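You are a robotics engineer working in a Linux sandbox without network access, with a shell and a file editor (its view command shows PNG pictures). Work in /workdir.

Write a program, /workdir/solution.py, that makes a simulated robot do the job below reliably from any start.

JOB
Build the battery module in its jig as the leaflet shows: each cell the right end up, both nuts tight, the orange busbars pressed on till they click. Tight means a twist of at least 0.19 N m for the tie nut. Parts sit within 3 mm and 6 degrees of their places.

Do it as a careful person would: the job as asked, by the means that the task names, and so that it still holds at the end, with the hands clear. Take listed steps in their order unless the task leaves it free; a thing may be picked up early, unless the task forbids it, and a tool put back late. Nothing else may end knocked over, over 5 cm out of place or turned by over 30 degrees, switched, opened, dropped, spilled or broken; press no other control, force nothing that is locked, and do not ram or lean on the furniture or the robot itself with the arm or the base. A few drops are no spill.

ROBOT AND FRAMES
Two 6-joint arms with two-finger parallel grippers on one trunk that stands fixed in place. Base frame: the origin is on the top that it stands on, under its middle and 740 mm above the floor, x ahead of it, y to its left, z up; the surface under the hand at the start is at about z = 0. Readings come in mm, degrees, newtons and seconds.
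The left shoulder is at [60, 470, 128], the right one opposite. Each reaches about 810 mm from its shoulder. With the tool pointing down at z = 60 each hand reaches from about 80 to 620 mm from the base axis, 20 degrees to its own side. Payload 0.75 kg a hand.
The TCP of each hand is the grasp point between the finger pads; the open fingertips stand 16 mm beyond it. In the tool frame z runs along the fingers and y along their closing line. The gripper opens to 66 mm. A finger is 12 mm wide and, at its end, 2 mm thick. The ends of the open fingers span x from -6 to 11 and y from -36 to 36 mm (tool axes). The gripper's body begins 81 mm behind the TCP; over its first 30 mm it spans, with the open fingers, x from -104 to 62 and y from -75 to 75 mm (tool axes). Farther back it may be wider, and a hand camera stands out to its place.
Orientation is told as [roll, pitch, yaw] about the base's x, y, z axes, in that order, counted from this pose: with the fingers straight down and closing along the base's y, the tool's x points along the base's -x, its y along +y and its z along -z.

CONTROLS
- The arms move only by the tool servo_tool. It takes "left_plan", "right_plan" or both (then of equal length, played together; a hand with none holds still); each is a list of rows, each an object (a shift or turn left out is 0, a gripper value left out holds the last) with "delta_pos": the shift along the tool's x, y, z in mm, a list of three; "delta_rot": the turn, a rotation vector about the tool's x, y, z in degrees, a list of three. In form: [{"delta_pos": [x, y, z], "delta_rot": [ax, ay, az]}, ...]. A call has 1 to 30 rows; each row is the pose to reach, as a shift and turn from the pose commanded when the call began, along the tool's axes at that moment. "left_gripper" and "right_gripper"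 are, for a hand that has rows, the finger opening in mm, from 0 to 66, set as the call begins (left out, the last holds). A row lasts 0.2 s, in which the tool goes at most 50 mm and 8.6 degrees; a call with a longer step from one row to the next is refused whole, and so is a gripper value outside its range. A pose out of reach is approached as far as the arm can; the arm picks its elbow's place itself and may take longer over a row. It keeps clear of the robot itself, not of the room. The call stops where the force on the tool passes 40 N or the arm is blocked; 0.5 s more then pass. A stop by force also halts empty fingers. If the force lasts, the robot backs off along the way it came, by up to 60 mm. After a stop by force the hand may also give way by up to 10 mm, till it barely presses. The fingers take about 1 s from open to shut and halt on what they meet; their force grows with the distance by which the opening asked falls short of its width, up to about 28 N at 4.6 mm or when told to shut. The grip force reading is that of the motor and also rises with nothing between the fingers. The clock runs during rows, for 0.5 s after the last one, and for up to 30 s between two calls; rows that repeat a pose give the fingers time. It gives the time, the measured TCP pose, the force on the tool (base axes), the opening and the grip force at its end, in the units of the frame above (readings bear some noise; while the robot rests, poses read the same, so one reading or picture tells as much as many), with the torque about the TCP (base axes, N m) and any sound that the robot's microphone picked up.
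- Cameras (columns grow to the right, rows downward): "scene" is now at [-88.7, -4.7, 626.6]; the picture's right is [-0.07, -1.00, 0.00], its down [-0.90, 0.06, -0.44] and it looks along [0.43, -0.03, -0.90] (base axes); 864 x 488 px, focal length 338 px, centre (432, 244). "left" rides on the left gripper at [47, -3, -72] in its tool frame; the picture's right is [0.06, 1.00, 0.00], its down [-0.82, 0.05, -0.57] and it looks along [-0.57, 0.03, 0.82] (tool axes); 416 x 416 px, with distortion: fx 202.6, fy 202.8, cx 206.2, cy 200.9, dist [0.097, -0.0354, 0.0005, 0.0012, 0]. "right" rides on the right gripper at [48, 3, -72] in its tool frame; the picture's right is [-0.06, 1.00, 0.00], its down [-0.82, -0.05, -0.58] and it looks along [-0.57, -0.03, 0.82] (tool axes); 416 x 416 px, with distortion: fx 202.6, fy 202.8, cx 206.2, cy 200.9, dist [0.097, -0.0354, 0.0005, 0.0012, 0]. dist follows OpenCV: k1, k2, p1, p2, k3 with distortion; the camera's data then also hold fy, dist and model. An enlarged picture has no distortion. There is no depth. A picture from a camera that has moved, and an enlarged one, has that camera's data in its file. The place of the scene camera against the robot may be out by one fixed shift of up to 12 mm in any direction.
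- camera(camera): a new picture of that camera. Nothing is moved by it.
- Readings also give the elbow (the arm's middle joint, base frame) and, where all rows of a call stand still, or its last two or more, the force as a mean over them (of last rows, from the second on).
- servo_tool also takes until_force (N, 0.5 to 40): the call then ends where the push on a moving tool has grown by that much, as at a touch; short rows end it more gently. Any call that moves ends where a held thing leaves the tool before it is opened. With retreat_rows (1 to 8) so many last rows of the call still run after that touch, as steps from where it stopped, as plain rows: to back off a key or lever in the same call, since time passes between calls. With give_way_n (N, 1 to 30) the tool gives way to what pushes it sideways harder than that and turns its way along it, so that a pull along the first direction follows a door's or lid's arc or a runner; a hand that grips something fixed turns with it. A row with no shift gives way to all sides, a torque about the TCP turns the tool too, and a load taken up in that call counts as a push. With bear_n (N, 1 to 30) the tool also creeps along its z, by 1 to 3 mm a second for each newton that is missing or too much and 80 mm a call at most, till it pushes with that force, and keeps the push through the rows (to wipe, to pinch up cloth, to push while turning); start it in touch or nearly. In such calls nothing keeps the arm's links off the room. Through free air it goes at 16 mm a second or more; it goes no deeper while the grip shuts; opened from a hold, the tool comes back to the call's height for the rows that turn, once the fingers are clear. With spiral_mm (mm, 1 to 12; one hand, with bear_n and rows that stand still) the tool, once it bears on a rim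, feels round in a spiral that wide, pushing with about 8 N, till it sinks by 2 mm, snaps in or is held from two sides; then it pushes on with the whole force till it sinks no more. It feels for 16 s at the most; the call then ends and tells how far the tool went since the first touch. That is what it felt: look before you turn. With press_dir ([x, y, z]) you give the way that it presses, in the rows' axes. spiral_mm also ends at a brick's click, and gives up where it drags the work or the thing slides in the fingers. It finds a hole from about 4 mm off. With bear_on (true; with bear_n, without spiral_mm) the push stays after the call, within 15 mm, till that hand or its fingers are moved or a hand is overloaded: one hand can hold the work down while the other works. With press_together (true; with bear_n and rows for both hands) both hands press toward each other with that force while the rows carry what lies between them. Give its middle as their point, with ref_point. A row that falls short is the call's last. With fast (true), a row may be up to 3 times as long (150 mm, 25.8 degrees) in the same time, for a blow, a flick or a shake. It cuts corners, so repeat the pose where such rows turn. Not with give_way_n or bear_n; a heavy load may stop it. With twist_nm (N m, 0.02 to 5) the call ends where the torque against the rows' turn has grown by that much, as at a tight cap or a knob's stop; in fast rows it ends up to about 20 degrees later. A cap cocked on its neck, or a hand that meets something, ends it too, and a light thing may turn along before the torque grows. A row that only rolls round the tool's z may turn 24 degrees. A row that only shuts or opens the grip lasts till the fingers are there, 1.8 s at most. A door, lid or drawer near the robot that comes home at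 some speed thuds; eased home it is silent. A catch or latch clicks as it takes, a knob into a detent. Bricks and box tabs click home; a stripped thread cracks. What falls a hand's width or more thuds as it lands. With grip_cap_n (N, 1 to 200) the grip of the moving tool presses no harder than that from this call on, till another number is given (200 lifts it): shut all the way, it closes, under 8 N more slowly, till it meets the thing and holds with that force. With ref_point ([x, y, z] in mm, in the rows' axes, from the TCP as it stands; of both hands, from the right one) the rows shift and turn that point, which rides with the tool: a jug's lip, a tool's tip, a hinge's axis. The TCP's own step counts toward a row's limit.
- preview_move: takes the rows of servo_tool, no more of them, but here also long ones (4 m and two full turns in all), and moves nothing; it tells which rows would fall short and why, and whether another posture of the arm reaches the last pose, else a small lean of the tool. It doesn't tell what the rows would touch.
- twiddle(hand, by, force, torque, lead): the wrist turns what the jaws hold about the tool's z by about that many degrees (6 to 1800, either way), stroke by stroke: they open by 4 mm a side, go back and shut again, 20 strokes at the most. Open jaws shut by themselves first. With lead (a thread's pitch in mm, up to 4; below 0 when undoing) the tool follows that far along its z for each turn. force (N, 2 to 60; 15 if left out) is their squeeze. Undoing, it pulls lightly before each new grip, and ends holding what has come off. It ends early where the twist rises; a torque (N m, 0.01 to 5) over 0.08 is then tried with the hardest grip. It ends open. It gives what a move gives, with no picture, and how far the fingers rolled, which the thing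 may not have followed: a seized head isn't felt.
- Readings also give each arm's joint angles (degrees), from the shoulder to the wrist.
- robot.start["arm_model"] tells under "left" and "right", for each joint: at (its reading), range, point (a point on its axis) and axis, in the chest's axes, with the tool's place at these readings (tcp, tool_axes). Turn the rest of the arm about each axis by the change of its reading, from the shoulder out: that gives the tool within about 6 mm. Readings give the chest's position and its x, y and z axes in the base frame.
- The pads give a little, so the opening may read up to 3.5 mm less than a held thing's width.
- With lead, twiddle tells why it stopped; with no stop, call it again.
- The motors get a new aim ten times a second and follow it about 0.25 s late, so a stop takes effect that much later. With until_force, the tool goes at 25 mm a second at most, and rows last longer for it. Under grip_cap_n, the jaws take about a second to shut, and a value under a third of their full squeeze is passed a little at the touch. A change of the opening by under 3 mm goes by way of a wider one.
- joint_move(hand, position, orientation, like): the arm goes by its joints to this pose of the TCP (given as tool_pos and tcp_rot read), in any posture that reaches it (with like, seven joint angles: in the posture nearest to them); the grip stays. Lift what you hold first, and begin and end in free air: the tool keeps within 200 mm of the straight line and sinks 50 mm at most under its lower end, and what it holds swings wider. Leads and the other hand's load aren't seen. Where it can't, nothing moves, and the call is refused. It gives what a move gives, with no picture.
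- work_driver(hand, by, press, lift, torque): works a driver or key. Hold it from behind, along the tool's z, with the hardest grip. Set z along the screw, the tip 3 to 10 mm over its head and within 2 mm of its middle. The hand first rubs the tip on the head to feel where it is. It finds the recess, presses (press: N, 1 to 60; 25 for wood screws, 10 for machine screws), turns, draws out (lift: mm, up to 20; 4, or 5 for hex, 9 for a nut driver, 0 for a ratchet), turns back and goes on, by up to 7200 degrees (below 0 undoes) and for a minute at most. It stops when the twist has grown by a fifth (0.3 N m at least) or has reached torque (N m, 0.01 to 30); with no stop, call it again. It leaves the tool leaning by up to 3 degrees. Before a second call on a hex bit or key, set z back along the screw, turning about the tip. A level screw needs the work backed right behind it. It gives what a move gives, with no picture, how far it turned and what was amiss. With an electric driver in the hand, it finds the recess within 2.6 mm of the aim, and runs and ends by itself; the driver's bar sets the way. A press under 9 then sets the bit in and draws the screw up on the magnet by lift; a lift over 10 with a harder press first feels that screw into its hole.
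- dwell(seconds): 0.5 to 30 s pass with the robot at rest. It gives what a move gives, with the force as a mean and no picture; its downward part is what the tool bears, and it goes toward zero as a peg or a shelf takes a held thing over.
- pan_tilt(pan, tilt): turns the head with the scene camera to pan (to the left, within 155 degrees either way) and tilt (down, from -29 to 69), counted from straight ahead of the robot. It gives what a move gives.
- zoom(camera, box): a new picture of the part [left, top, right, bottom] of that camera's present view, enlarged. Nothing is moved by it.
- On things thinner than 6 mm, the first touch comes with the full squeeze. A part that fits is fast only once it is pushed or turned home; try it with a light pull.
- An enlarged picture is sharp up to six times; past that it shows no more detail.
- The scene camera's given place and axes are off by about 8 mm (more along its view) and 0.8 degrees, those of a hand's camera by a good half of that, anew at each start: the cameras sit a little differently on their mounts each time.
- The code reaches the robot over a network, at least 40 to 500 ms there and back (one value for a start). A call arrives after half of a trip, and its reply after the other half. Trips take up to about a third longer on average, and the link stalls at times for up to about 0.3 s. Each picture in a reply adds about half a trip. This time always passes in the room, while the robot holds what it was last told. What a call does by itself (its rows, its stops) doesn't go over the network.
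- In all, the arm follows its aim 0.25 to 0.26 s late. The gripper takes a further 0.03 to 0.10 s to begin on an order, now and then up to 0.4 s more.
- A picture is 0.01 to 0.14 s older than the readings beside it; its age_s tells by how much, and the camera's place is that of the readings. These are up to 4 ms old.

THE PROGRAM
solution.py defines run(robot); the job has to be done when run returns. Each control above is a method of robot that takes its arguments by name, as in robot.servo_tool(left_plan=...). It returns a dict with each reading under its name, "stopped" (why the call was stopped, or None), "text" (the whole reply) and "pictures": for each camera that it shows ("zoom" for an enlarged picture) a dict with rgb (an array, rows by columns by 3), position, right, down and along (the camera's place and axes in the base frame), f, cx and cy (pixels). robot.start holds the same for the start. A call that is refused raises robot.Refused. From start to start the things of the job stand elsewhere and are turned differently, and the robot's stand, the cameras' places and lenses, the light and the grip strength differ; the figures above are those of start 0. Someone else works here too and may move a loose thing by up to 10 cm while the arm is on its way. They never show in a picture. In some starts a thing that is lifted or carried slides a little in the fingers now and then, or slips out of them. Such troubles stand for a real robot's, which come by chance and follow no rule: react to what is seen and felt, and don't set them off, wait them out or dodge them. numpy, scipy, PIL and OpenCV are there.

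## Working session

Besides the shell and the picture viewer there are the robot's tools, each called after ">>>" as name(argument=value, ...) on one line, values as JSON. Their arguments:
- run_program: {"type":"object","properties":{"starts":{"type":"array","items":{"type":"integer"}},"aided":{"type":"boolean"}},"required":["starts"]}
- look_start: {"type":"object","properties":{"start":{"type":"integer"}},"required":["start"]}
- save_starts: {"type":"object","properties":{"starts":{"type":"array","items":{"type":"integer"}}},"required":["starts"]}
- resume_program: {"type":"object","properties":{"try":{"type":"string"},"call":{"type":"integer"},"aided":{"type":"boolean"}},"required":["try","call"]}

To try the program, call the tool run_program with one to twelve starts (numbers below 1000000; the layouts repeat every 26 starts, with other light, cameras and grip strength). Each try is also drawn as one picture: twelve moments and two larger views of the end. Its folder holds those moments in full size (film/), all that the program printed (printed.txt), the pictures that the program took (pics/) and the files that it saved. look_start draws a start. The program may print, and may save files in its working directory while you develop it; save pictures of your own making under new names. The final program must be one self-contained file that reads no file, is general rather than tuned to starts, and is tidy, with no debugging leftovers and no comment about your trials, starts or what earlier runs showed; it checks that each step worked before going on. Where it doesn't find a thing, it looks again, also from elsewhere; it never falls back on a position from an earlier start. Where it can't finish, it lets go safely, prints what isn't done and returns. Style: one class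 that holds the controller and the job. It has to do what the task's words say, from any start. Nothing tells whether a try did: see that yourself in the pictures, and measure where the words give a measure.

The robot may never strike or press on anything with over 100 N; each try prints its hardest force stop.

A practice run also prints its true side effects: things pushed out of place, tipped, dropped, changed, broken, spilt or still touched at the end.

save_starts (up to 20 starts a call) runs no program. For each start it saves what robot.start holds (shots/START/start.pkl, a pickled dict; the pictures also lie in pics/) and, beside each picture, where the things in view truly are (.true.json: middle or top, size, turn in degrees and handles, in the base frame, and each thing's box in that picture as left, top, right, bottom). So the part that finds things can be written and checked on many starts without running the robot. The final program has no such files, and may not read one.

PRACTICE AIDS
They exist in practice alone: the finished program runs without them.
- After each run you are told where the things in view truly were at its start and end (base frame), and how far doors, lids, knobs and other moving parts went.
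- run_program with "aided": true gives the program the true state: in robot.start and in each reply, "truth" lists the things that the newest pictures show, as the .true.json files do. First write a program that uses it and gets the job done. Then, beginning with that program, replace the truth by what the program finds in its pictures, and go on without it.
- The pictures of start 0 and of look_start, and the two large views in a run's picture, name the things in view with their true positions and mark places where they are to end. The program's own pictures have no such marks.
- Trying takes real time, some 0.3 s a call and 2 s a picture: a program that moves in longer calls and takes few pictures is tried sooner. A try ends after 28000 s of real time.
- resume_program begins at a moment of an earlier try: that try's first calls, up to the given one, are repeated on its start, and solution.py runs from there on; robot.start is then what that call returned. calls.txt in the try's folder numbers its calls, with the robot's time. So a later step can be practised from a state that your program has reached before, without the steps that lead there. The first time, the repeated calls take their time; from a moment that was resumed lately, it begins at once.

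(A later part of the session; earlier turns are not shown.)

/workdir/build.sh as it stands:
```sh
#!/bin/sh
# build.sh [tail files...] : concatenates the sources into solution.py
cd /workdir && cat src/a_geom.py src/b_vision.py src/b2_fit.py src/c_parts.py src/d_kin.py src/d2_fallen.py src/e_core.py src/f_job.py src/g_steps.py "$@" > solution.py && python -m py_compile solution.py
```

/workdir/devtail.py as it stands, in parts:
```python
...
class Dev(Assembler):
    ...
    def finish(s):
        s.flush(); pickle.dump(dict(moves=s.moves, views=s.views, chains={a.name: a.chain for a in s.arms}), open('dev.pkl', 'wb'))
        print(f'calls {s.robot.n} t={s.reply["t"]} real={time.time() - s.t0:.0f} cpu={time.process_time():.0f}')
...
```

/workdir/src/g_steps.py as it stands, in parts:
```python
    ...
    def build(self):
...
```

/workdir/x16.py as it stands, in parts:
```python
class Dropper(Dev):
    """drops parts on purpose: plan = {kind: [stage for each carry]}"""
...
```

>>> run_program(starts=[342,344,348,349,350,351])

```text
start 342: the program ran to its end; ended at 212 s after 152 calls; force stops 0; side effects: none; picture: runs/067_start342/film.png
truly, at the start (base frame, mm): lower cell holder middle [129.0, -291.0, 47.0], turned -174.0 degrees; cooling plate middle [492.0, 367.0, 21.0], turned -162.0 degrees; upper cell holder middle [314.0, -363.0, 7.0], turned -92.0 degrees; module cell middle [179.0, 228.0, 39.0], turned -119.0 degrees; module cell middle [160.0, 289.0, 39.0], turned -72.0 degrees; module cell middle [118.0, 212.0, 39.0], turned -25.0 degrees; module cell middle [241.0, 244.0, 39.0], turned 22.0 degrees; module cell middle [177.0, 129.0, 39.0], turned 69.0 degrees; module cell middle [96.0, 174.0, 39.0], turned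 116.0 degrees; module cell middle [137.0, 151.0, 39.0], turned 163.0 degrees; module cell middle [139.0, 250.0, 39.0], turned -150.0 degrees; module cell middle [158.0, 190.0, 39.0], turned -103.0 degrees; module cell middle [219.0, 206.0, 39.0], turned -56.0 degrees; module cell middle [201.0, 267.0, 39.0], turned -9.0 degrees; module cell middle [198.0, 167.0, 39.0], turned 38.0 degrees; insulated busbar middle [374.0, 144.0, 17.0], turned -77.0 degrees
truly, at the end (base frame, mm): lower cell holder middle [272.0, -40.0, 57.0], turned -90.0 degrees; cooling plate middle [492.0, 367.0, 21.0], turned -162.0 degrees; upper cell holder middle [314.0, -363.0, 7.0], turned -92.0 degrees; module cell middle [179.0, 228.0, 39.0], turned -119.0 degrees; module cell middle [160.0, 289.0, 39.0], turned -72.0 degrees; module cell middle [118.0, 212.0, 39.0], turned -25.0 degrees; module cell middle [241.0, 244.0, 39.0], turned 22.0 degrees; module cell middle [177.0, 129.0, 39.0], turned 69.0 degrees; module cell middle [96.0, 174.0, 39.0], turned 116.0 degrees; module cell middle [137.0, 151.0, 39.0], turned 163.0 degrees; module cell middle [139.0, 250.0, 39.0], turned -150.0 degrees; module cell middle [158.0, 190.0, 39.0], turned -103.0 degrees; module cell middle [219.0, 206.0, 39.0], turned -56.0 degrees; module cell middle [201.0, 267.0, 39.0], turned -9.0 degrees; module cell middle [198.0, 167.0, 39.0], turned 38.0 degrees; insulated busbar middle [374.0, 144.0, 17.0], turned -77.0 degrees
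drop lower approach [ 1. -1. 41.] call 52
Trouble with lower: dropped on purpose.
drop lower near [-9.  6. 45.] call 79
Trouble with lower: dropped on purpose.
drop lower near [-0.  9. 48.] call 105
Trouble with lower: dropped on purpose.
worked True
calls 152 t=212.0 real=204 cpu=36

start 344: the program ran to its end; ended at 286 s after 148 calls; force stops 0; side effects: none; picture: runs/067_start344/film.png
truly, at the start (base frame, mm): lower cell holder middle [89.0, -309.0, 47.0], turned 150.0 degrees; cooling plate middle [146.0, 197.0, 21.0], turned 67.0 degrees; upper cell holder middle [352.0, -341.0, 7.0], turned -97.0 degrees; module cell middle [331.0, 261.0, 39.0], turned -75.0 degrees; module cell middle [275.0, 292.0, 39.0], turned -28.0 degrees; module cell middle [297.0, 207.0, 39.0], turned 19.0 degrees; module cell middle [364.0, 315.0, 39.0], turned 66.0 degrees; module cell middle [397.0, 188.0, 39.0], turned 113.0 degrees; module cell middle [308.0, 164.0, 39.0], turned 160.0 degrees; module cell middle [353.0, 176.0, 39.0], turned -153.0 degrees; module cell middle [286.0, 250.0, 39.0], turned -106.0 degrees; module cell middle [342.0, 219.0, 39.0], turned -59.0 degrees; module cell middle [375.0, 273.0, 39.0], turned -12.0 degrees; module cell middle [319.0, 304.0, 39.0], turned 35.0 degrees; module cell middle [386.0, 230.0, 39.0], turned 82.0 degrees; insulated busbar middle [410.0, 40.0, 17.0], turned -96.0 degrees
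truly, at the end (base frame, mm): lower cell holder middle [272.0, -40.0, 57.0], turned -90.0 degrees; cooling plate middle [146.0, 197.0, 21.0], turned 67.0 degrees; upper cell holder middle [352.0, -341.0, 7.0], turned -97.0 degrees; module cell middle [331.0, 261.0, 39.0], turned -75.0 degrees; module cell middle [275.0, 292.0, 39.0], turned -28.0 degrees; module cell middle [297.0, 207.0, 39.0], turned 19.0 degrees; module cell middle [364.0, 315.0, 39.0], turned 66.0 degrees; module cell middle [397.0, 188.0, 39.0], turned 113.0 degrees; module cell middle [308.0, 164.0, 39.0], turned 160.0 degrees; module cell middle [353.0, 176.0, 39.0], turned -153.0 degrees; module cell middle [286.0, 250.0, 39.0], turned -106.0 degrees; module cell middle [342.0, 219.0, 39.0], turned -59.0 degrees; module cell middle [375.0, 273.0, 39.0], turned -12.0 degrees; module cell middle [319.0, 304.0, 39.0], turned 35.0 degrees; module cell middle [386.0, 230.0, 39.0], turned 82.0 degrees; insulated busbar middle [410.0, 40.0, 17.0], turned -96.0 degrees
drop lower approach [ 2. -1. 44.] call 50
Trouble with lower: dropped on purpose.
drop lower near [-21.   4.  58.] call 75
Trouble with lower: dropped on purpose.
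drop lower near [ 7. -6. 53.] call 100
Trouble with lower: dropped on purpose.
worked True
calls 148 t=284.9 real=227 cpu=39

start 348: the program ran to its end; ended at 726 s after 343 calls; force stops 0; side effects: none; picture: runs/067_start348/film.png
truly, at the start (base frame, mm): lower cell holder middle [196.0, -313.0, 47.0], turned 87.0 degrees; cooling plate middle [343.0, 449.0, 21.0], turned 21.0 degrees; upper cell holder middle [301.0, -304.0, 7.0], turned -91.0 degrees; module cell middle [368.0, 288.0, 39.0], turned -71.0 degrees; module cell middle [311.0, 315.0, 39.0], turned -24.0 degrees; module cell middle [339.0, 232.0, 39.0], turned 23.0 degrees; module cell middle [398.0, 344.0, 39.0], turned 70.0 degrees; module cell middle [440.0, 219.0, 39.0], turned 117.0 degrees; module cell middle [353.0, 190.0, 39.0], turned 164.0 degrees; module cell middle [397.0, 205.0, 39.0], turned -149.0 degrees; module cell middle [325.0, 273.0, 39.0], turned -102.0 degrees; module cell middle [383.0, 246.0, 39.0], turned -55.0 degrees; module cell middle [412.0, 303.0, 39.0], turned -8.0 degrees; module cell middle [354.0, 330.0, 39.0], turned 39.0 degrees; module cell middle [426.0, 261.0, 39.0], turned 86.0 degrees; insulated busbar middle [399.0, 90.0, 17.0], turned -90.0 degrees
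truly, at the end (base frame, mm): lower cell holder middle [241.0, -16.0, 41.0], turned -83.0 degrees; cooling plate middle [343.0, 449.0, 21.0], turned 21.0 degrees; upper cell holder middle [301.0, -304.0, 7.0], turned -91.0 degrees; module cell middle [368.0, 288.0, 39.0], turned -71.0 degrees; module cell middle [311.0, 315.0, 39.0], turned -24.0 degrees; module cell middle [339.0, 232.0, 39.0], turned 23.0 degrees; module cell middle [398.0, 344.0, 39.0], turned 70.0 degrees; module cell middle [440.0, 219.0, 39.0], turned 117.0 degrees; module cell middle [353.0, 190.0, 39.0], turned 164.0 degrees; module cell middle [397.0, 205.0, 39.0], turned -149.0 degrees; module cell middle [325.0, 273.0, 39.0], turned -102.0 degrees; module cell middle [383.0, 246.0, 39.0], turned -55.0 degrees; module cell middle [412.0, 303.0, 39.0], turned -8.0 degrees; module cell middle [354.0, 330.0, 39.0], turned 39.0 degrees; module cell middle [426.0, 261.0, 39.0], turned 86.0 degrees; insulated busbar middle [399.0, 90.0, 17.0], turned -90.0 degrees
drop lower approach [ 2. -0. 40.] call 51
Trouble with lower: dropped on purpose.
drop lower near [22.  6. 46.] call 76
Trouble with lower: dropped on purpose.
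Trouble with lower: none was found standing.
Trouble with lower: none was found standing.
Trouble with lower: none was found standing.
Trouble with lower: none was found standing.
Trouble with lower: none was found standing.
Trouble with lower: none was found standing.
Trouble with lower: none was found standing.
Trouble with lower: none was found standing.
worked False
calls 343 t=725.7 real=503 cpu=119

start 349: the program ran to its end; ended at 283 s after 177 calls; force stops 0; side effects: none; picture: runs/067_start349/film.png
truly, at the start (base frame, mm): lower cell holder middle [69.0, -268.0, 47.0], turned 11.0 degrees; cooling plate middle [342.0, 331.0, 21.0], turned 107.0 degrees; upper cell holder middle [285.0, -365.0, 7.0], turned -76.0 degrees; module cell middle [119.0, 250.0, 39.0], turned -121.0 degrees; module cell middle [102.0, 311.0, 39.0], turned -74.0 degrees; module cell middle [57.0, 235.0, 39.0], turned -27.0 degrees; module cell middle [181.0, 264.0, 39.0], turned 20.0 degrees; module cell middle [114.0, 151.0, 39.0], turned 67.0 degrees; module cell middle [35.0, 197.0, 39.0], turned 114.0 degrees; module cell middle [74.0, 174.0, 39.0], turned 161.0 degrees; module cell middle [80.0, 273.0, 39.0], turned -152.0 degrees; module cell middle [97.0, 212.0, 39.0], turned -105.0 degrees; module cell middle [159.0, 226.0, 39.0], turned -58.0 degrees; module cell middle [141.0, 288.0, 39.0], turned -11.0 degrees; module cell middle [136.0, 188.0, 39.0], turned 36.0 degrees; insulated busbar middle [350.0, 101.0, 17.0], turned -81.0 degrees
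truly, at the end (base frame, mm): lower cell holder middle [222.0, -40.0, 57.0], turned -90.0 degrees; cooling plate middle [342.0, 331.0, 21.0], turned 107.0 degrees; upper cell holder middle [285.0, -365.0, 7.0], turned -76.0 degrees; module cell middle [119.0, 250.0, 39.0], turned -121.0 degrees; module cell middle [102.0, 311.0, 39.0], turned -74.0 degrees; module cell middle [57.0, 235.0, 39.0], turned -27.0 degrees; module cell middle [181.0, 264.0, 39.0], turned 20.0 degrees; module cell middle [114.0, 151.0, 39.0], turned 67.0 degrees; module cell middle [35.0, 197.0, 39.0], turned 114.0 degrees; module cell middle [74.0, 174.0, 39.0], turned 161.0 degrees; module cell middle [80.0, 273.0, 39.0], turned -152.0 degrees; module cell middle [97.0, 212.0, 39.0], turned -105.0 degrees; module cell middle [159.0, 226.0, 39.0], turned -58.0 degrees; module cell middle [141.0, 288.0, 39.0], turned -11.0 degrees; module cell middle [136.0, 188.0, 39.0], turned 36.0 degrees; insulated busbar middle [350.0, 101.0, 17.0], turned -81.0 degrees
drop lower approach [ 1.  0. 40.] call 52
Trouble with lower: dropped on purpose.
drop lower near [-12.  -1.  54.] call 76
Trouble with lower: dropped on purpose.
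drop lower near [-7.  9. 47.] call 124
Trouble with lower: dropped on purpose.
worked True
calls 177 t=282.8 real=241 cpu=45

start 350: the program ran to its end; ended at 648 s after 331 calls; force stops 0; side effects: none; picture: runs/067_start350/film.png
truly, at the start (base frame, mm): lower cell holder middle [132.0, -282.0, 47.0], turned -56.0 degrees; cooling plate middle [433.0, 279.0, 21.0], turned -30.0 degrees; upper cell holder middle [337.0, -381.0, 7.0], turned -95.0 degrees; module cell middle [204.0, 248.0, 39.0], turned -81.0 degrees; module cell middle [152.0, 284.0, 39.0], turned -34.0 degrees; module cell middle [165.0, 197.0, 39.0], turned 13.0 degrees; module cell middle [243.0, 298.0, 39.0], turned 60.0 degrees; module cell middle [263.0, 168.0, 39.0], turned 107.0 degrees; module cell middle [172.0, 154.0, 39.0], turned 154.0 degrees; module cell middle [217.0, 161.0, 39.0], turned -159.0 degrees; module cell middle [158.0, 241.0, 39.0], turned -112.0 degrees; module cell middle [210.0, 204.0, 39.0], turned -65.0 degrees; module cell middle [249.0, 255.0, 39.0], turned -18.0 degrees; module cell middle [197.0, 291.0, 39.0], turned 29.0 degrees; module cell middle [256.0, 211.0, 39.0], turned 76.0 degrees; insulated busbar middle [431.0, 32.0, 17.0], turned -100.0 degrees
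truly, at the end (base frame, mm): lower cell holder middle [293.0, -42.0, 41.0], turned -92.0 degrees; cooling plate middle [433.0, 279.0, 21.0], turned -30.0 degrees; upper cell holder middle [337.0, -381.0, 7.0], turned -95.0 degrees; module cell middle [204.0, 248.0, 39.0], turned -81.0 degrees; module cell middle [152.0, 284.0, 39.0], turned -34.0 degrees; module cell middle [165.0, 197.0, 39.0], turned 13.0 degrees; module cell middle [243.0, 298.0, 39.0], turned 60.0 degrees; module cell middle [263.0, 168.0, 39.0], turned 107.0 degrees; module cell middle [172.0, 154.0, 39.0], turned 154.0 degrees; module cell middle [217.0, 161.0, 39.0], turned -159.0 degrees; module cell middle [158.0, 241.0, 39.0], turned -112.0 degrees; module cell middle [210.0, 204.0, 39.0], turned -65.0 degrees; module cell middle [249.0, 255.0, 39.0], turned -18.0 degrees; module cell middle [197.0, 291.0, 39.0], turned 29.0 degrees; module cell middle [256.0, 211.0, 39.0], turned 76.0 degrees; insulated busbar middle [431.0, 32.0, 17.0], turned -100.0 degrees
drop lower approach [ 0. -2. 42.] call 49
Trouble with lower: dropped on purpose.
drop lower near [  4. -16.  56.] call 75
Trouble with lower: dropped on purpose.
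Trouble with lower: none was found standing.
Trouble with lower: none was found standing.
Trouble with lower: none was found standing.
Trouble with lower: none was found standing.
Trouble with lower: none was found standing.
Trouble with lower: none was found standing.
Trouble with lower: none was found standing.
Trouble with lower: none was found standing.
worked False
calls 331 t=647.8 real=472 cpu=112

start 351: the program ran to its end; ended at 214 s after 151 calls; force stops 0; side effects: none; picture: runs/067_start351/film.png
truly, at the start (base frame, mm): lower cell holder middle [209.0, -351.0, 47.0], turned -93.0 degrees; cooling plate middle [326.0, 452.0, 21.0], turned -129.0 degrees; upper cell holder middle [343.0, -305.0, 7.0], turned -97.0 degrees; module cell middle [226.0, 279.0, 39.0], turned -82.0 degrees; module cell middle [174.0, 317.0, 39.0], turned -35.0 degrees; module cell middle [186.0, 229.0, 39.0], turned 12.0 degrees; module cell middle [266.0, 329.0, 39.0], turned 59.0 degrees; module cell middle [283.0, 198.0, 39.0], turned 106.0 degrees; module cell middle [192.0, 186.0, 39.0], turned 153.0 degrees; module cell middle [237.0, 192.0, 39.0], turned -160.0 degrees; module cell middle [180.0, 273.0, 39.0], turned -113.0 degrees; module cell middle [231.0, 235.0, 39.0], turned -66.0 degrees; module cell middle [271.0, 285.0, 39.0], turned -19.0 degrees; module cell middle [220.0, 323.0, 39.0], turned 28.0 degrees; module cell middle [277.0, 241.0, 39.0], turned 75.0 degrees; insulated busbar middle [428.0, 79.0, 17.0], turned -84.0 degrees
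truly, at the end (base frame, mm): lower cell holder middle [272.0, 10.0, 57.0], turned -90.0 degrees; cooling plate middle [326.0, 452.0, 21.0], turned -129.0 degrees; upper cell holder middle [343.0, -305.0, 7.0], turned -97.0 degrees; module cell middle [226.0, 279.0, 39.0], turned -82.0 degrees; module cell middle [174.0, 317.0, 39.0], turned -35.0 degrees; module cell middle [186.0, 229.0, 39.0], turned 12.0 degrees; module cell middle [266.0, 329.0, 39.0], turned 59.0 degrees; module cell middle [283.0, 198.0, 39.0], turned 106.0 degrees; module cell middle [192.0, 186.0, 39.0], turned 153.0 degrees; module cell middle [237.0, 192.0, 39.0], turned -160.0 degrees; module cell middle [180.0, 273.0, 39.0], turned -113.0 degrees; module cell middle [231.0, 235.0, 39.0], turned -66.0 degrees; module cell middle [271.0, 285.0, 39.0], turned -19.0 degrees; module cell middle [220.0, 323.0, 39.0], turned 28.0 degrees; module cell middle [277.0, 241.0, 39.0], turned 75.0 degrees; insulated busbar middle [428.0, 79.0, 17.0], turned -84.0 degrees
drop lower approach [ 0. -0. 43.] call 50
Trouble with lower: dropped on purpose.
drop lower near [-16. -10.  55.] call 77
Trouble with lower: dropped on purpose.
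drop lower near [24.  3. 57.] call 103
Trouble with lower: dropped on purpose.
worked True
calls 151 t=214.1 real=203 cpu=37
```

```bash
cd /workdir && cat > x16b.py <<'E'
def run(robot):
    s = Dropper(robot, dict(busbar=['near approach mouth', 'none', 'near approach mouth', 'none', 'way near']))
    try: s.build()
    finally: s.finish()
E
./build.sh devtail.py x16.py x16b.py
```

```text
(no output)
```

>>> run_program(starts=[352,353,354,355,356,357,358,359,360,361,362,363])

```text
start 352: the program ran to its end; ended at 1973 s after 1120 calls; force stops 0; side effects: none; picture: runs/068_start352/film.png
truly, at the start (base frame, mm): lower cell holder middle [207.0, -179.0, 47.0], turned -55.0 degrees; cooling plate middle [264.0, 519.0, 21.0], turned -36.0 degrees; upper cell holder middle [365.0, -248.0, 7.0], turned -89.0 degrees; module cell middle [325.0, 346.0, 39.0], turned -93.0 degrees; module cell middle [282.0, 392.0, 39.0], turned -46.0 degrees; module cell middle [277.0, 304.0, 39.0], turned 1.0 degrees; module cell middle [374.0, 387.0, 39.0], turned 48.0 degrees; module cell middle [367.0, 256.0, 39.0], turned 95.0 degrees; module cell middle [275.0, 260.0, 39.0], turned 142.0 degrees; module cell middle [321.0, 258.0, 39.0], turned -171.0 degrees; module cell middle [280.0, 348.0, 39.0], turned -124.0 degrees; module cell middle [323.0, 302.0, 39.0], turned -77.0 degrees; module cell middle [371.0, 343.0, 39.0], turned -30.0 degrees; module cell middle [328.0, 390.0, 39.0], turned 17.0 degrees; module cell middle [369.0, 300.0, 39.0], turned 64.0 degrees; insulated busbar middle [438.0, 138.0, 17.0], turned -91.0 degrees
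truly, at the end (base frame, mm): lower cell holder middle [272.0, 60.0, 57.0], turned -90.0 degrees; cooling plate middle [271.0, 60.0, 53.0], turned 90.0 degrees; upper cell holder middle [271.0, 60.0, 82.0], turned -90.0 degrees; module cell middle [290.0, 73.0, 49.0], turned -17.0 degrees; module cell middle [290.0, 125.0, 49.0], turned 84.0 degrees; module cell middle [290.0, -6.0, 49.0], turned 151.0 degrees; module cell middle [290.0, 99.0, 49.0], turned -101.0 degrees; module cell middle [290.0, 21.0, 49.0], turned 6.0 degrees; module cell middle [254.0, 20.0, 49.0], turned -7.0 degrees; module cell middle [254.0, -6.0, 49.0], turned 100.0 degrees; module cell middle [290.0, 47.0, 49.0], turned -32.0 degrees; module cell middle [254.0, 73.0, 49.0], turned -45.0 degrees; module cell middle [254.0, 125.0, 49.0], turned -120.0 degrees; module cell middle [254.0, 98.0, 49.0], turned 147.0 degrees; module cell middle [254.0, 47.0, 49.0], turned -25.0 degrees; insulated busbar middle [271.0, 112.0, 97.0], turned -90.0 degrees
drop busbar approach [-1.  1. 24.] call 797
Trouble with a busbar: dropped on purpose.
drop busbar approach [ 1.  0. 22.] call 843
Trouble with a busbar: dropped on purpose.
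drop busbar near [24. -2. 28.] call 897
Trouble with a busbar: dropped on purpose.
Trouble with a busbar: it is not where it was seen.
Trouble with a busbar: it is not where it was seen.
Trouble with a busbar: it is not where it was seen.
Trouble with a busbar: it is not where it was seen.
Trouble with a busbar: it is not where it was seen.
The module is built.
calls 1120 t=1973.2 real=1728 cpu=88

start 353: the program ran to its end; ended at 1370 s after 926 calls; force stops 0; side effects: none; picture: runs/068_start353/film.png
truly, at the start (base frame, mm): lower cell holder middle [112.0, -114.0, 47.0], turned -84.0 degrees; cooling plate middle [501.0, 278.0, 21.0], turned -58.0 degrees; upper cell holder middle [263.0, -355.0, 7.0], turned -71.0 degrees; module cell middle [300.0, 285.0, 39.0], turned -67.0 degrees; module cell middle [241.0, 308.0, 39.0], turned -20.0 degrees; module cell middle [275.0, 227.0, 39.0], turned 27.0 degrees; module cell middle [326.0, 344.0, 39.0], turned 74.0 degrees; module cell middle [377.0, 222.0, 39.0], turned 121.0 degrees; module cell middle [292.0, 186.0, 39.0], turned 168.0 degrees; module cell middle [334.0, 204.0, 39.0], turned -145.0 degrees; module cell middle [258.0, 268.0, 39.0], turned -98.0 degrees; module cell middle [317.0, 245.0, 39.0], turned -51.0 degrees; module cell middle [343.0, 303.0, 39.0], turned -4.0 degrees; module cell middle [283.0, 326.0, 39.0], turned 43.0 degrees; module cell middle [360.0, 263.0, 39.0], turned 90.0 degrees; insulated busbar middle [421.0, 56.0, 17.0], turned -88.0 degrees
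truly, at the end (base frame, mm): lower cell holder middle [272.0, -40.0, 57.0], turned -90.0 degrees; cooling plate middle [272.0, -39.0, 53.0], turned -90.0 degrees; upper cell holder middle [273.0, -40.0, 82.0], turned -90.0 degrees; module cell middle [254.0, 25.0, 49.0], turned 90.0 degrees; module cell middle [291.0, -105.0, 49.0], turned 56.0 degrees; module cell middle [291.0, -1.0, 49.0], turned 145.0 degrees; module cell middle [291.0, -79.0, 49.0], turned 31.0 degrees; module cell middle [254.0, -79.0, 49.0], turned 78.0 degrees; module cell middle [255.0, -105.0, 49.0], turned 124.0 degrees; module cell middle [255.0, -52.0, 49.0], turned 13.0 degrees; module cell middle [255.0, -27.0, 49.0], turned -145.0 degrees; module cell middle [291.0, 25.0, 49.0], turned -15.0 degrees; module cell middle [255.0, -1.0, 49.0], turned -169.0 degrees; module cell middle [291.0, -52.0, 49.0], turned -6.0 degrees; insulated busbar middle [273.0, -92.0, 97.0], turned -90.0 degrees; insulated busbar middle [272.0, 12.0, 97.0], turned -90.0 degrees
Trouble with a tie nut: it is not where it was seen.
drop busbar mouth [ 1. -0.  9.] call 744
Trouble with a busbar: dropped on purpose.
Trouble with a busbar: it was set down and needs a new look.
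drop busbar approach [ 2.  1. 26.] call 803
Trouble with a busbar: dropped on purpose.
Trouble with a busbar: it was set down and needs a new look.
drop busbar near [-8. 12. 32.] call 888
Trouble with a busbar: dropped on purpose.
The module is built.
calls 926 t=1369.6 real=1290 cpu=81

start 354: the program ran to its end; ended at 1592 s after 965 calls; force stops 0; side effects: none; picture: runs/068_start354/film.png
truly, at the start (base frame, mm): lower cell holder middle [74.0, -242.0, 47.0], turned -68.0 degrees; cooling plate middle [333.0, 253.0, 21.0], turned -109.0 degrees; upper cell holder middle [243.0, -332.0, 7.0], turned -96.0 degrees; module cell middle [169.0, 279.0, 39.0], turned -72.0 degrees; module cell middle [112.0, 306.0, 39.0], turned -25.0 degrees; module cell middle [139.0, 223.0, 39.0], turned 22.0 degrees; module cell middle [199.0, 335.0, 39.0], turned 69.0 degrees; module cell middle [240.0, 209.0, 39.0], turned 116.0 degrees; module cell middle [153.0, 181.0, 39.0], turned 163.0 degrees; module cell middle [197.0, 195.0, 39.0], turned -150.0 degrees; module cell middle [125.0, 264.0, 39.0], turned -103.0 degrees; module cell middle [183.0, 237.0, 39.0], turned -56.0 degrees; module cell middle [213.0, 293.0, 39.0], turned -9.0 degrees; module cell middle [156.0, 321.0, 39.0], turned 38.0 degrees; module cell middle [227.0, 251.0, 39.0], turned 85.0 degrees; insulated busbar middle [344.0, 42.0, 17.0], turned -81.0 degrees
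truly, at the end (base frame, mm): lower cell holder middle [222.0, -40.0, 57.0], turned -90.0 degrees; cooling plate middle [223.0, -40.0, 53.0], turned -90.0 degrees; upper cell holder middle [223.0, -40.0, 82.0], turned -90.0 degrees; module cell middle [205.0, -79.0, 49.0], turned -127.0 degrees; module cell middle [205.0, -105.0, 49.0], turned 100.0 degrees; module cell middle [205.0, -27.0, 49.0], turned 74.0 degrees; module cell middle [205.0, 25.0, 49.0], turned 101.0 degrees; module cell middle [205.0, 0.0, 49.0], turned -132.0 degrees; module cell middle [205.0, -53.0, 49.0], turned -103.0 degrees; insulated busbar middle [223.0, 12.0, 97.0], turned -90.0 degrees; insulated busbar middle [223.0, -40.0, 97.0], turned -90.0 degrees; insulated busbar middle [223.0, -92.0, 97.0], turned -90.0 degrees; tie nut middle [222.0, -146.0, 97.0], turned -8.0 degrees; tie nut middle [222.0, 66.0, 97.0], turned 131.0 degrees; graded cell tray middle [176.0, 258.0, 12.0], turned -72.0 degrees; leaflet middle [569.0, -137.0, 133.0], turned -90.0 degrees
drop busbar approach [ 1. -2. 26.] call 819
Trouble with a busbar: dropped on purpose.
drop busbar near [-21.   2.  35.] call 873
Trouble with a busbar: dropped on purpose.
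drop busbar near [-15. -14.  31.] call 925
Trouble with a busbar: dropped on purpose.
The module is built.
calls 965 t=1592.2 real=1468 cpu=94

start 355: the program ran to its end; ended at 1521 s after 965 calls; force stops 0; side effects: none; picture: runs/068_start355/film.png
truly, at the start (base frame, mm): lower cell holder middle [129.0, -249.0, 47.0], turned -116.0 degrees; cooling plate middle [431.0, 331.0, 21.0], turned -105.0 degrees; upper cell holder middle [325.0, -330.0, 7.0], turned -93.0 degrees; module cell middle [277.0, 303.0, 39.0], turned -92.0 degrees; module cell middle [233.0, 349.0, 39.0], turned -45.0 degrees; module cell middle [229.0, 261.0, 39.0], turned 2.0 degrees; module cell middle [325.0, 345.0, 39.0], turned 49.0 degrees; module cell middle [320.0, 213.0, 39.0], turned 96.0 degrees; module cell middle [228.0, 217.0, 39.0], turned 143.0 degrees; module cell middle [274.0, 215.0, 39.0], turned -170.0 degrees; module cell middle [231.0, 305.0, 39.0], turned -123.0 degrees; module cell middle [275.0, 259.0, 39.0], turned -76.0 degrees; module cell middle [323.0, 301.0, 39.0], turned -29.0 degrees; module cell middle [279.0, 347.0, 39.0], turned 18.0 degrees; module cell middle [321.0, 257.0, 39.0], turned 65.0 degrees; insulated busbar middle [442.0, 135.0, 17.0], turned -93.0 degrees
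truly, at the end (base frame, mm): lower cell holder middle [272.0, 10.0, 57.0], turned -90.0 degrees; cooling plate middle [273.0, 11.0, 53.0], turned -90.0 degrees; upper cell holder middle [272.0, 10.0, 82.0], turned -90.0 degrees; module cell middle [254.0, 75.0, 49.0], turned 17.0 degrees; module cell middle [290.0, 76.0, 49.0], turned 166.0 degrees; module cell middle [255.0, -3.0, 49.0], turned 172.0 degrees; module cell middle [290.0, 49.0, 49.0], turned -143.0 degrees; module cell middle [290.0, -29.0, 49.0], turned 7.0 degrees; module cell middle [254.0, -29.0, 49.0], turned 12.0 degrees; module cell middle [254.0, -55.0, 49.0], turned 100.0 degrees; module cell middle [290.0, -3.0, 49.0], turned -13.0 degrees; module cell middle [255.0, 23.0, 49.0], turned 135.0 degrees; module cell middle [290.0, 23.0, 49.0], turned -3.0 degrees; module cell middle [254.0, 49.0, 49.0], turned 107.0 degrees; module cell middle [290.0, -55.0, 49.0], turned 76.0 degrees; insulated busbar middle [272.0, -42.0, 97.0], turned -90.0 degrees
drop busbar approach [-0. -1. 21.] call 783
Trouble with a busbar: dropped on purpose.
drop busbar approach [ 1. -2. 16.] call 836
Trouble with a busbar: dropped on purpose.
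Trouble with a busbar: it was set down and needs a new look.
drop busbar way [-111.  106.   45.] call 893
Trouble with a busbar: dropped on purpose.
The module is built.
calls 965 t=1520.6 real=1395 cpu=81

start 356: the program ran to its end; ended at 2086 s after 1001 calls; force stops 0; side effects: none; picture: runs/068_start356/film.png
truly, at the start (base frame, mm): lower cell holder middle [135.0, -127.0, 47.0], turned -80.0 degrees; cooling plate middle [352.0, 464.0, 21.0], turned 137.0 degrees; upper cell holder middle [285.0, -271.0, 7.0], turned -84.0 degrees; module cell middle [145.0, 296.0, 39.0], turned -61.0 degrees; module cell middle [83.0, 313.0, 39.0], turned -14.0 degrees; module cell middle [125.0, 236.0, 39.0], turned 33.0 degrees; module cell middle [164.0, 357.0, 39.0], turned 80.0 degrees; module cell middle [227.0, 241.0, 39.0], turned 127.0 degrees; module cell middle [147.0, 197.0, 39.0], turned 174.0 degrees; module cell middle [187.0, 219.0, 39.0], turned -139.0 degrees; module cell middle [104.0, 274.0, 39.0], turned -92.0 degrees; module cell middle [166.0, 258.0, 39.0], turned -45.0 degrees; module cell middle [185.0, 319.0, 39.0], turned 2.0 degrees; module cell middle [123.0, 335.0, 39.0], turned 49.0 degrees; module cell middle [206.0, 280.0, 39.0], turned 96.0 degrees; insulated busbar middle [375.0, 238.0, 17.0], turned -81.0 degrees
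truly, at the end (base frame, mm): lower cell holder middle [272.0, 60.0, 57.0], turned -90.0 degrees; cooling plate middle [272.0, 60.0, 53.0], turned -89.0 degrees; upper cell holder middle [272.0, 60.0, 82.0], turned -90.0 degrees; module cell middle [290.0, 21.0, 49.0], turned -103.0 degrees; module cell middle [254.0, 21.0, 49.0], turned 23.0 degrees; module cell middle [254.0, -6.0, 49.0], turned -10.0 degrees; module cell middle [254.0, 73.0, 49.0], turned 86.0 degrees; module cell middle [254.0, 125.0, 49.0], turned -170.0 degrees; module cell middle [254.0, 99.0, 49.0], turned -100.0 degrees; module cell middle [254.0, 47.0, 49.0], turned -153.0 degrees; insulated busbar middle [272.0, 60.0, 97.0], turned -90.0 degrees; insulated busbar middle [272.0, 8.0, 97.0], turned -90.0 degrees; insulated busbar middle [272.0, 112.0, 97.0], turned -90.0 degrees; tie nut middle [272.0, -46.0, 97.0], turned -65.0 degrees; tie nut middle [272.0, 166.0, 97.0], turned -90.0 degrees; graded cell tray middle [155.0, 277.0, 12.0], turned -61.0 degrees
Trouble with a plus-up cell: it was set down and needs a new look.
drop busbar mouth [-0. -0.  9.] call 856
Trouble with a busbar: dropped on purpose.
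Trouble with a busbar: it was set down and needs a new look.
drop busbar approach [ 1. -3. 33.] call 914
Trouble with a busbar: dropped on purpose.
drop busbar near [ 4.  4. 46.] call 960
Trouble with a busbar: dropped on purpose.
The module is built.
calls 1001 t=2086.1 real=1811 cpu=107

start 357: the program ran to its end; ended at 1517 s after 846 calls; force stops 0; side effects: none; picture: runs/068_start357/film.png
truly, at the start (base frame, mm): lower cell holder middle [132.0, -241.0, 47.0], turned 139.0 degrees; cooling plate middle [312.0, 398.0, 21.0], turned 1.0 degrees; upper cell holder middle [349.0, -281.0, 7.0], turned -85.0 degrees; module cell middle [204.0, 256.0, 39.0], turned -124.0 degrees; module cell middle [190.0, 318.0, 39.0], turned -77.0 degrees; module cell middle [141.0, 245.0, 39.0], turned -30.0 degrees; module cell middle [267.0, 267.0, 39.0], turned 17.0 degrees; module cell middle [193.0, 157.0, 39.0], turned 64.0 degrees; module cell middle [117.0, 208.0, 39.0], turned 111.0 degrees; module cell middle [155.0, 183.0, 39.0], turned 158.0 degrees; module cell middle [166.0, 281.0, 39.0], turned -155.0 degrees; module cell middle [179.0, 219.0, 39.0], turned -108.0 degrees; module cell middle [242.0, 230.0, 39.0], turned -61.0 degrees; module cell middle [228.0, 292.0, 39.0], turned -14.0 degrees; module cell middle [218.0, 194.0, 39.0], turned 33.0 degrees; insulated busbar middle [410.0, 164.0, 17.0], turned -78.0 degrees
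truly, at the end (base frame, mm): lower cell holder middle [272.0, 10.0, 57.0], turned -90.0 degrees; cooling plate middle [272.0, 10.0, 53.0], turned 91.0 degrees; upper cell holder middle [272.0, 10.0, 82.0], turned -90.0 degrees; module cell middle [254.0, -3.0, 49.0], turned -152.0 degrees; module cell middle [254.0, -30.0, 49.0], turned 94.0 degrees; module cell middle [254.0, 75.0, 49.0], turned -99.0 degrees; module cell middle [254.0, 22.0, 49.0], turned 18.0 degrees; module cell middle [290.0, -30.0, 49.0], turned 169.0 degrees; module cell middle [254.0, 49.0, 49.0], turned 96.0 degrees; module cell middle [254.0, -56.0, 49.0], turned -57.0 degrees; insulated busbar middle [272.0, -42.0, 97.0], turned -90.0 degrees; insulated busbar middle [272.0, 62.0, 97.0], turned -90.0 degrees; insulated busbar middle [272.0, 10.0, 97.0], turned 91.0 degrees; tie nut middle [273.0, -96.0, 97.0], turned -36.0 degrees; tie nut middle [272.0, 116.0, 97.0], turned 111.0 degrees; graded cell tray middle [192.0, 238.0, 12.0], turned -124.0 degrees
drop busbar approach [-0. -1. 25.] call 706
Trouble with a busbar: dropped on purpose.
drop busbar approach [-1. -0. 23.] call 753
Trouble with a busbar: dropped on purpose.
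drop busbar near [ 1. -8. 49.] call 805
Trouble with a busbar: dropped on purpose.
The module is built.
calls 846 t=1517.3 real=1403 cpu=77

start 358: the program ran to its end; ended at 1908 s after 1002 calls; force stops 0; side effects: none; picture: runs/068_start358/film.png
truly, at the start (base frame, mm): lower cell holder middle [170.0, -170.0, 47.0], turned 35.0 degrees; cooling plate middle [363.0, 528.0, 21.0], turned -29.0 degrees; upper cell holder middle [361.0, -224.0, 7.0], turned -88.0 degrees; module cell middle [281.0, 348.0, 39.0], turned -62.0 degrees; module cell middle [220.0, 365.0, 39.0], turned -15.0 degrees; module cell middle [261.0, 287.0, 39.0], turned 32.0 degrees; module cell middle [301.0, 408.0, 39.0], turned 79.0 degrees; module cell middle [363.0, 292.0, 39.0], turned 126.0 degrees; module cell middle [282.0, 249.0, 39.0], turned 173.0 degrees; module cell middle [322.0, 270.0, 39.0], turned -140.0 degrees; module cell middle [240.0, 326.0, 39.0], turned -93.0 degrees; module cell middle [302.0, 309.0, 39.0], turned -46.0 degrees; module cell middle [322.0, 369.0, 39.0], turned 1.0 degrees; module cell middle [260.0, 387.0, 39.0], turned 48.0 degrees; module cell middle [342.0, 331.0, 39.0], turned 95.0 degrees; insulated busbar middle [426.0, 139.0, 17.0], turned -97.0 degrees
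truly, at the end (base frame, mm): lower cell holder middle [272.0, 60.0, 57.0], turned -90.0 degrees; cooling plate middle [273.0, 59.0, 53.0], turned -90.0 degrees; upper cell holder middle [273.0, 60.0, 82.0], turned -90.0 degrees; module cell middle [291.0, 73.0, 49.0], turned 31.0 degrees; module cell middle [255.0, 125.0, 49.0], turned 179.0 degrees; module cell middle [290.0, -5.0, 49.0], turned -160.0 degrees; module cell middle [290.0, 99.0, 49.0], turned -149.0 degrees; module cell middle [291.0, 20.0, 49.0], turned 36.0 degrees; module cell middle [255.0, 21.0, 49.0], turned 44.0 degrees; module cell middle [254.0, -5.0, 49.0], turned 110.0 degrees; module cell middle [254.0, 47.0, 49.0], turned 58.0 degrees; module cell middle [255.0, 73.0, 49.0], turned 123.0 degrees; module cell middle [290.0, 125.0, 49.0], turned 91.0 degrees; module cell middle [255.0, 99.0, 49.0], turned -165.0 degrees; module cell middle [291.0, 47.0, 49.0], turned -54.0 degrees; insulated busbar middle [273.0, 8.0, 97.0], turned -90.0 degrees
Trouble with a minus-up cell: it was set down and needs a new look.
drop busbar approach [-1. -0. 25.] call 863
Trouble with a busbar: dropped on purpose.
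drop busbar approach [ 1.  2. 34.] call 915
Trouble with a busbar: dropped on purpose.
drop busbar near [-4. -7. 43.] call 965
Trouble with a busbar: dropped on purpose.
The module is built.
calls 1002 t=1907.6 real=1645 cpu=82

start 359: the program ran to its end; ended at 1883 s after 983 calls; force stops 0; side effects: none; picture: runs/068_start359/film.png
truly, at the start (base frame, mm): lower cell holder middle [119.0, -167.0, 47.0], turned -70.0 degrees; cooling plate middle [72.0, 258.0, 21.0], turned 92.0 degrees; upper cell holder middle [271.0, -351.0, 7.0], turned -100.0 degrees; module cell middle [247.0, 252.0, 39.0], turned -96.0 degrees; module cell middle [206.0, 300.0, 39.0], turned -49.0 degrees; module cell middle [197.0, 212.0, 39.0], turned -2.0 degrees; module cell middle [298.0, 291.0, 39.0], turned 45.0 degrees; module cell middle [284.0, 159.0, 39.0], turned 92.0 degrees; module cell middle [193.0, 169.0, 39.0], turned 139.0 degrees; module cell middle [239.0, 164.0, 39.0], turned -174.0 degrees; module cell middle [202.0, 256.0, 39.0], turned -127.0 degrees; module cell middle [243.0, 208.0, 39.0], turned -80.0 degrees; module cell middle [293.0, 247.0, 39.0], turned -33.0 degrees; module cell middle [252.0, 295.0, 39.0], turned 14.0 degrees; module cell middle [289.0, 203.0, 39.0], turned 61.0 degrees; insulated busbar middle [336.0, 44.0, 17.0], turned -91.0 degrees
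truly, at the end (base frame, mm): lower cell holder middle [222.0, -40.0, 57.0], turned -90.0 degrees; cooling plate middle [223.0, -41.0, 53.0], turned 90.0 degrees; upper cell holder middle [223.0, -40.0, 82.0], turned -90.0 degrees; module cell middle [205.0, 25.0, 49.0], turned -13.0 degrees; module cell middle [241.0, 25.0, 49.0], turned 59.0 degrees; module cell middle [205.0, -53.0, 49.0], turned -150.0 degrees; module cell middle [241.0, -1.0, 49.0], turned -107.0 degrees; module cell middle [241.0, -79.0, 49.0], turned 3.0 degrees; module cell middle [205.0, -79.0, 49.0], turned 171.0 degrees; module cell middle [205.0, -105.0, 49.0], turned -164.0 degrees; module cell middle [241.0, -53.0, 49.0], turned 44.0 degrees; module cell middle [205.0, -27.0, 49.0], turned -169.0 degrees; module cell middle [241.0, -27.0, 49.0], turned -124.0 degrees; module cell middle [205.0, -1.0, 49.0], turned -176.0 degrees; module cell middle [241.0, -105.0, 49.0], turned 69.0 degrees; insulated busbar middle [223.0, -92.0, 97.0], turned -90.0 degrees
drop busbar mouth [-0.  0. 10.] call 805
Trouble with a busbar: dropped on purpose.
Trouble with a busbar: it was set down and needs a new look.
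drop busbar approach [-0.  1. 28.] call 866
Trouble with a busbar: dropped on purpose.
drop busbar way [-94.  83.  47.] call 913
Trouble with a busbar: dropped on purpose.
The module is built.
calls 983 t=1883.0 real=1729 cpu=81

start 360: the program ran to its end; ended at 2099 s after 1225 calls; force stops 0; side effects: none; picture: runs/068_start360/film.png
truly, at the start (base frame, mm): lower cell holder middle [81.0, -237.0, 47.0], turned 170.0 degrees; cooling plate middle [288.0, 477.0, 21.0], turned -75.0 degrees; upper cell holder middle [475.0, -377.0, 7.0], turned 168.0 degrees; module cell middle [258.0, 276.0, 39.0], turned -91.0 degrees; module cell middle [213.0, 321.0, 39.0], turned -44.0 degrees; module cell middle [211.0, 233.0, 39.0], turned 3.0 degrees; module cell middle [305.0, 319.0, 39.0], turned 50.0 degrees; module cell middle [302.0, 187.0, 39.0], turned 97.0 degrees; module cell middle [210.0, 189.0, 39.0], turned 144.0 degrees; module cell middle [256.0, 188.0, 39.0], turned -169.0 degrees; module cell middle [212.0, 277.0, 39.0], turned -122.0 degrees; module cell middle [257.0, 232.0, 39.0], turned -75.0 degrees; module cell middle [304.0, 275.0, 39.0], turned -28.0 degrees; module cell middle [259.0, 320.0, 39.0], turned 19.0 degrees; module cell middle [303.0, 231.0, 39.0], turned 66.0 degrees; insulated busbar middle [414.0, 107.0, 17.0], turned -87.0 degrees
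truly, at the end (base frame, mm): lower cell holder middle [272.0, 10.0, 57.0], turned -90.0 degrees; cooling plate middle [271.0, 11.0, 53.0], turned 91.0 degrees; upper cell holder middle [272.0, 10.0, 82.0], turned -90.0 degrees; module cell middle [254.0, 75.0, 49.0], turned 79.0 degrees; module cell middle [290.0, 76.0, 49.0], turned 124.0 degrees; module cell middle [254.0, -2.0, 49.0], turned -168.0 degrees; module cell middle [290.0, 49.0, 49.0], turned -123.0 degrees; module cell middle [254.0, -29.0, 49.0], turned 106.0 degrees; module cell middle [290.0, -29.0, 49.0], turned 55.0 degrees; module cell middle [254.0, -55.0, 49.0], turned -160.0 degrees; module cell middle [290.0, -3.0, 49.0], turned 49.0 degrees; module cell middle [254.0, 23.0, 49.0], turned 173.0 degrees; module cell middle [290.0, 23.0, 49.0], turned -139.0 degrees; module cell middle [254.0, 49.0, 49.0], turned 169.0 degrees; module cell middle [290.0, -55.0, 49.0], turned -25.0 degrees; insulated busbar middle [272.0, 62.0, 97.0], turned -90.0 degrees
Trouble with a minus-up cell: it catches on its way in.
drop busbar approach [-0. -0. 25.] call 815
Trouble with a busbar: dropped on purpose.
drop busbar near [-26.  10.  26.] call 865
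Trouble with a busbar: dropped on purpose.
Trouble with a busbar: something is in the way of the right hand.
Trouble with a busbar: it is not where it was seen.
Trouble with a busbar: it is not where it was seen.
drop busbar near [ 9.  5. 27.] call 1035
Trouble with a busbar: dropped on purpose.
Trouble with a busbar: something is in the way of the right hand.
Trouble with a busbar: it was set down and needs a new look.
Trouble with a busbar: it is not where it was seen.
Trouble with a busbar: it is not where it was seen.
Trouble with a busbar: something is in the way of the left hand.
Not done: a busbar, a busbar
calls 1225 t=2099.1 real=1889 cpu=112

start 361: the program ran to its end; ended at 1540 s after 1016 calls; force stops 0; side effects: none; picture: runs/068_start361/film.png
truly, at the start (base frame, mm): lower cell holder middle [238.0, -288.0, 47.0], turned -59.0 degrees; cooling plate middle [467.0, 426.0, 21.0], turned 110.0 degrees; upper cell holder middle [379.0, -282.0, 7.0], turned 93.0 degrees; module cell middle [222.0, 289.0, 39.0], turned -63.0 degrees; module cell middle [161.0, 308.0, 39.0], turned -16.0 degrees; module cell middle [201.0, 229.0, 39.0], turned 31.0 degrees; module cell middle [243.0, 349.0, 39.0], turned 78.0 degrees; module cell middle [303.0, 232.0, 39.0], turned 125.0 degrees; module cell middle [220.0, 190.0, 39.0], turned 172.0 degrees; module cell middle [262.0, 211.0, 39.0], turned -141.0 degrees; module cell middle [181.0, 269.0, 39.0], turned -94.0 degrees; module cell middle [242.0, 250.0, 39.0], turned -47.0 degrees; module cell middle [263.0, 310.0, 39.0], turned 0.0 degrees; module cell middle [202.0, 329.0, 39.0], turned 47.0 degrees; module cell middle [283.0, 271.0, 39.0], turned 94.0 degrees; insulated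 busbar middle [406.0, 180.0, 17.0], turned -84.0 degrees
truly, at the end (base frame, mm): lower cell holder middle [272.0, 10.0, 57.0], turned -90.0 degrees; cooling plate middle [272.0, 10.0, 53.0], turned 90.0 degrees; upper cell holder middle [272.0, 10.0, 82.0], turned 90.0 degrees; module cell middle [255.0, -55.0, 49.0], turned -145.0 degrees; module cell middle [291.0, -29.0, 49.0], turned 36.0 degrees; module cell middle [254.0, -29.0, 49.0], turned 79.0 degrees; module cell middle [255.0, -2.0, 49.0], turned 78.0 degrees; module cell middle [254.0, 23.0, 49.0], turned 143.0 degrees; module cell middle [254.0, 75.0, 49.0], turned 150.0 degrees; module cell middle [254.0, 50.0, 49.0], turned -78.0 degrees; insulated busbar middle [272.0, -42.0, 97.0], turned -90.0 degrees; insulated busbar middle [272.0, 62.0, 97.0], turned 90.0 degrees; insulated busbar middle [272.0, 10.0, 97.0], turned 91.0 degrees; tie nut middle [273.0, -96.0, 97.0], turned 62.0 degrees; tie nut middle [272.0, 116.0, 97.0], turned -64.0 degrees; graded cell tray middle [232.0, 270.0, 12.0], turned -63.0 degrees
Trouble with a plus-up cell: it catches on its way in.
Trouble with a tie nut: it is not in the hand.
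drop busbar mouth [ 0.  0. 10.] call 882
Trouble with a busbar: dropped on purpose.
Trouble with a busbar: it has slipped out of the hand.
drop busbar approach [ 1. -0. 24.] call 932
Trouble with a busbar: dropped on purpose.
drop busbar near [-0.  6. 44.] call 978
Trouble with a busbar: dropped on purpose.
The module is built.
calls 1016 t=1539.5 real=1474 cpu=92

start 362: the program ran to its end; ended at 1438 s after 896 calls; force stops 0; side effects: none; picture: runs/068_start362/film.png
truly, at the start (base frame, mm): lower cell holder middle [251.0, -278.0, 47.0], turned -98.0 degrees; cooling plate middle [507.0, 377.0, 21.0], turned 89.0 degrees; upper cell holder middle [512.0, -328.0, 7.0], turned -177.0 degrees; module cell middle [196.0, 288.0, 39.0], turned -121.0 degrees; module cell middle [179.0, 350.0, 39.0], turned -74.0 degrees; module cell middle [134.0, 274.0, 39.0], turned -27.0 degrees; module cell middle [258.0, 303.0, 39.0], turned 20.0 degrees; module cell middle [191.0, 189.0, 39.0], turned 67.0 degrees; module cell middle [112.0, 236.0, 39.0], turned 114.0 degrees; module cell middle [151.0, 213.0, 39.0], turned 161.0 degrees; module cell middle [157.0, 312.0, 39.0], turned -152.0 degrees; module cell middle [174.0, 250.0, 39.0], turned -105.0 degrees; module cell middle [236.0, 265.0, 39.0], turned -58.0 degrees; module cell middle [219.0, 326.0, 39.0], turned -11.0 degrees; module cell middle [213.0, 227.0, 39.0], turned 36.0 degrees; insulated busbar middle [423.0, 137.0, 17.0], turned -84.0 degrees
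truly, at the end (base frame, mm): lower cell holder middle [272.0, 10.0, 57.0], turned -90.0 degrees; cooling plate middle [272.0, 9.0, 53.0], turned 90.0 degrees; upper cell holder middle [272.0, 10.0, 82.0], turned -91.0 degrees; module cell middle [254.0, 75.0, 49.0], turned 49.0 degrees; module cell middle [254.0, -3.0, 49.0], turned 171.0 degrees; module cell middle [290.0, -3.0, 49.0], turned 124.0 degrees; module cell middle [254.0, -29.0, 49.0], turned 117.0 degrees; module cell middle [254.0, 23.0, 49.0], turned 25.0 degrees; module cell middle [290.0, -29.0, 49.0], turned 106.0 degrees; module cell middle [254.0, 50.0, 49.0], turned -137.0 degrees; module cell middle [254.0, -55.0, 49.0], turned -135.0 degrees; insulated busbar middle [272.0, -42.0, 97.0], turned -90.0 degrees; insulated busbar middle [273.0, 62.0, 97.0], turned -90.0 degrees; insulated busbar middle [272.0, 10.0, 97.0], turned -90.0 degrees; tie nut middle [271.0, -96.0, 97.0], turned -40.0 degrees; tie nut middle [273.0, 116.0, 97.0], turned 12.0 degrees
drop busbar approach [-1.  1. 24.] call 761
Trouble with a busbar: dropped on purpose.
drop busbar near [11. -8. 36.] call 810
Trouble with a busbar: dropped on purpose.
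drop busbar way [-161.  135.   42.] call 859
Trouble with a busbar: dropped on purpose.
The module is built.
calls 896 t=1437.9 real=1352 cpu=92

start 363: the program ran to its end; ended at 1539 s after 1045 calls; force stops 0; side effects: none; picture: runs/068_start363/film.png
truly, at the start (base frame, mm): lower cell holder middle [32.0, -239.0, 47.0], turned 108.0 degrees; cooling plate middle [-18.0, 193.0, 21.0], turned 132.0 degrees; upper cell holder middle [201.0, -329.0, 7.0], turned -98.0 degrees; module cell middle [286.0, 235.0, 39.0], turned -89.0 degrees; module cell middle [239.0, 277.0, 39.0], turned -42.0 degrees; module cell middle [241.0, 189.0, 39.0], turned 5.0 degrees; module cell middle [331.0, 280.0, 39.0], turned 52.0 degrees; module cell middle [334.0, 148.0, 39.0], turned 99.0 degrees; module cell middle [242.0, 145.0, 39.0], turned 146.0 degrees; module cell middle [288.0, 147.0, 39.0], turned -167.0 degrees; module cell middle [240.0, 233.0, 39.0], turned -120.0 degrees; module cell middle [287.0, 191.0, 39.0], turned -73.0 degrees; module cell middle [332.0, 236.0, 39.0], turned -26.0 degrees; module cell middle [285.0, 278.0, 39.0], turned 21.0 degrees; module cell middle [333.0, 192.0, 39.0], turned 68.0 degrees; insulated busbar middle [323.0, 42.0, 17.0], turned -95.0 degrees
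truly, at the end (base frame, mm): lower cell holder middle [172.0, -40.0, 57.0], turned -90.0 degrees; cooling plate middle [172.0, -41.0, 53.0], turned -90.0 degrees; upper cell holder middle [172.0, -41.0, 82.0], turned -90.0 degrees; module cell middle [191.0, -28.0, 49.0], turned -176.0 degrees; module cell middle [155.0, 25.0, 49.0], turned 68.0 degrees; module cell middle [190.0, -106.0, 49.0], turned 36.0 degrees; module cell middle [191.0, -2.0, 49.0], turned -37.0 degrees; module cell middle [190.0, -80.0, 49.0], turned 9.0 degrees; module cell middle [154.0, -80.0, 49.0], turned 57.0 degrees; module cell middle [154.0, -106.0, 49.0], turned 103.0 degrees; module cell middle [154.0, -54.0, 49.0], turned -51.0 degrees; module cell middle [154.0, -28.0, 49.0], turned -166.0 degrees; module cell middle [191.0, 24.0, 49.0], turned -116.0 degrees; module cell middle [155.0, -2.0, 49.0], turned 75.0 degrees; module cell middle [190.0, -53.0, 49.0], turned -22.0 degrees; insulated busbar middle [173.0, 11.0, 97.0], turned -90.0 degrees
drop busbar mouth [ 0.  0. 10.] call 726
Trouble with a busbar: dropped on purpose.
Trouble with a busbar: it was set down and needs a new look.
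drop busbar approach [-2.  0. 32.] call 787
Trouble with a busbar: dropped on purpose.
drop busbar way [ 90. 126.  40.] call 842
Trouble with a busbar: dropped on purpose.
Trouble with a busbar: it is not in the hand.
Trouble with a busbar: it is not in the hand.
Trouble with a busbar: it is not in the hand.
Trouble with a busbar: it is not in the hand.
Trouble with a busbar: it is not in the hand.
Trouble with a busbar: it is not in the hand.
Trouble with a busbar: it is not in the hand.
Trouble with a busbar: it is not in the hand.
Trouble with a busbar: it is not in the hand.
Not done: a busbar
calls 1045 t=1538.7 real=1461 cpu=78
```

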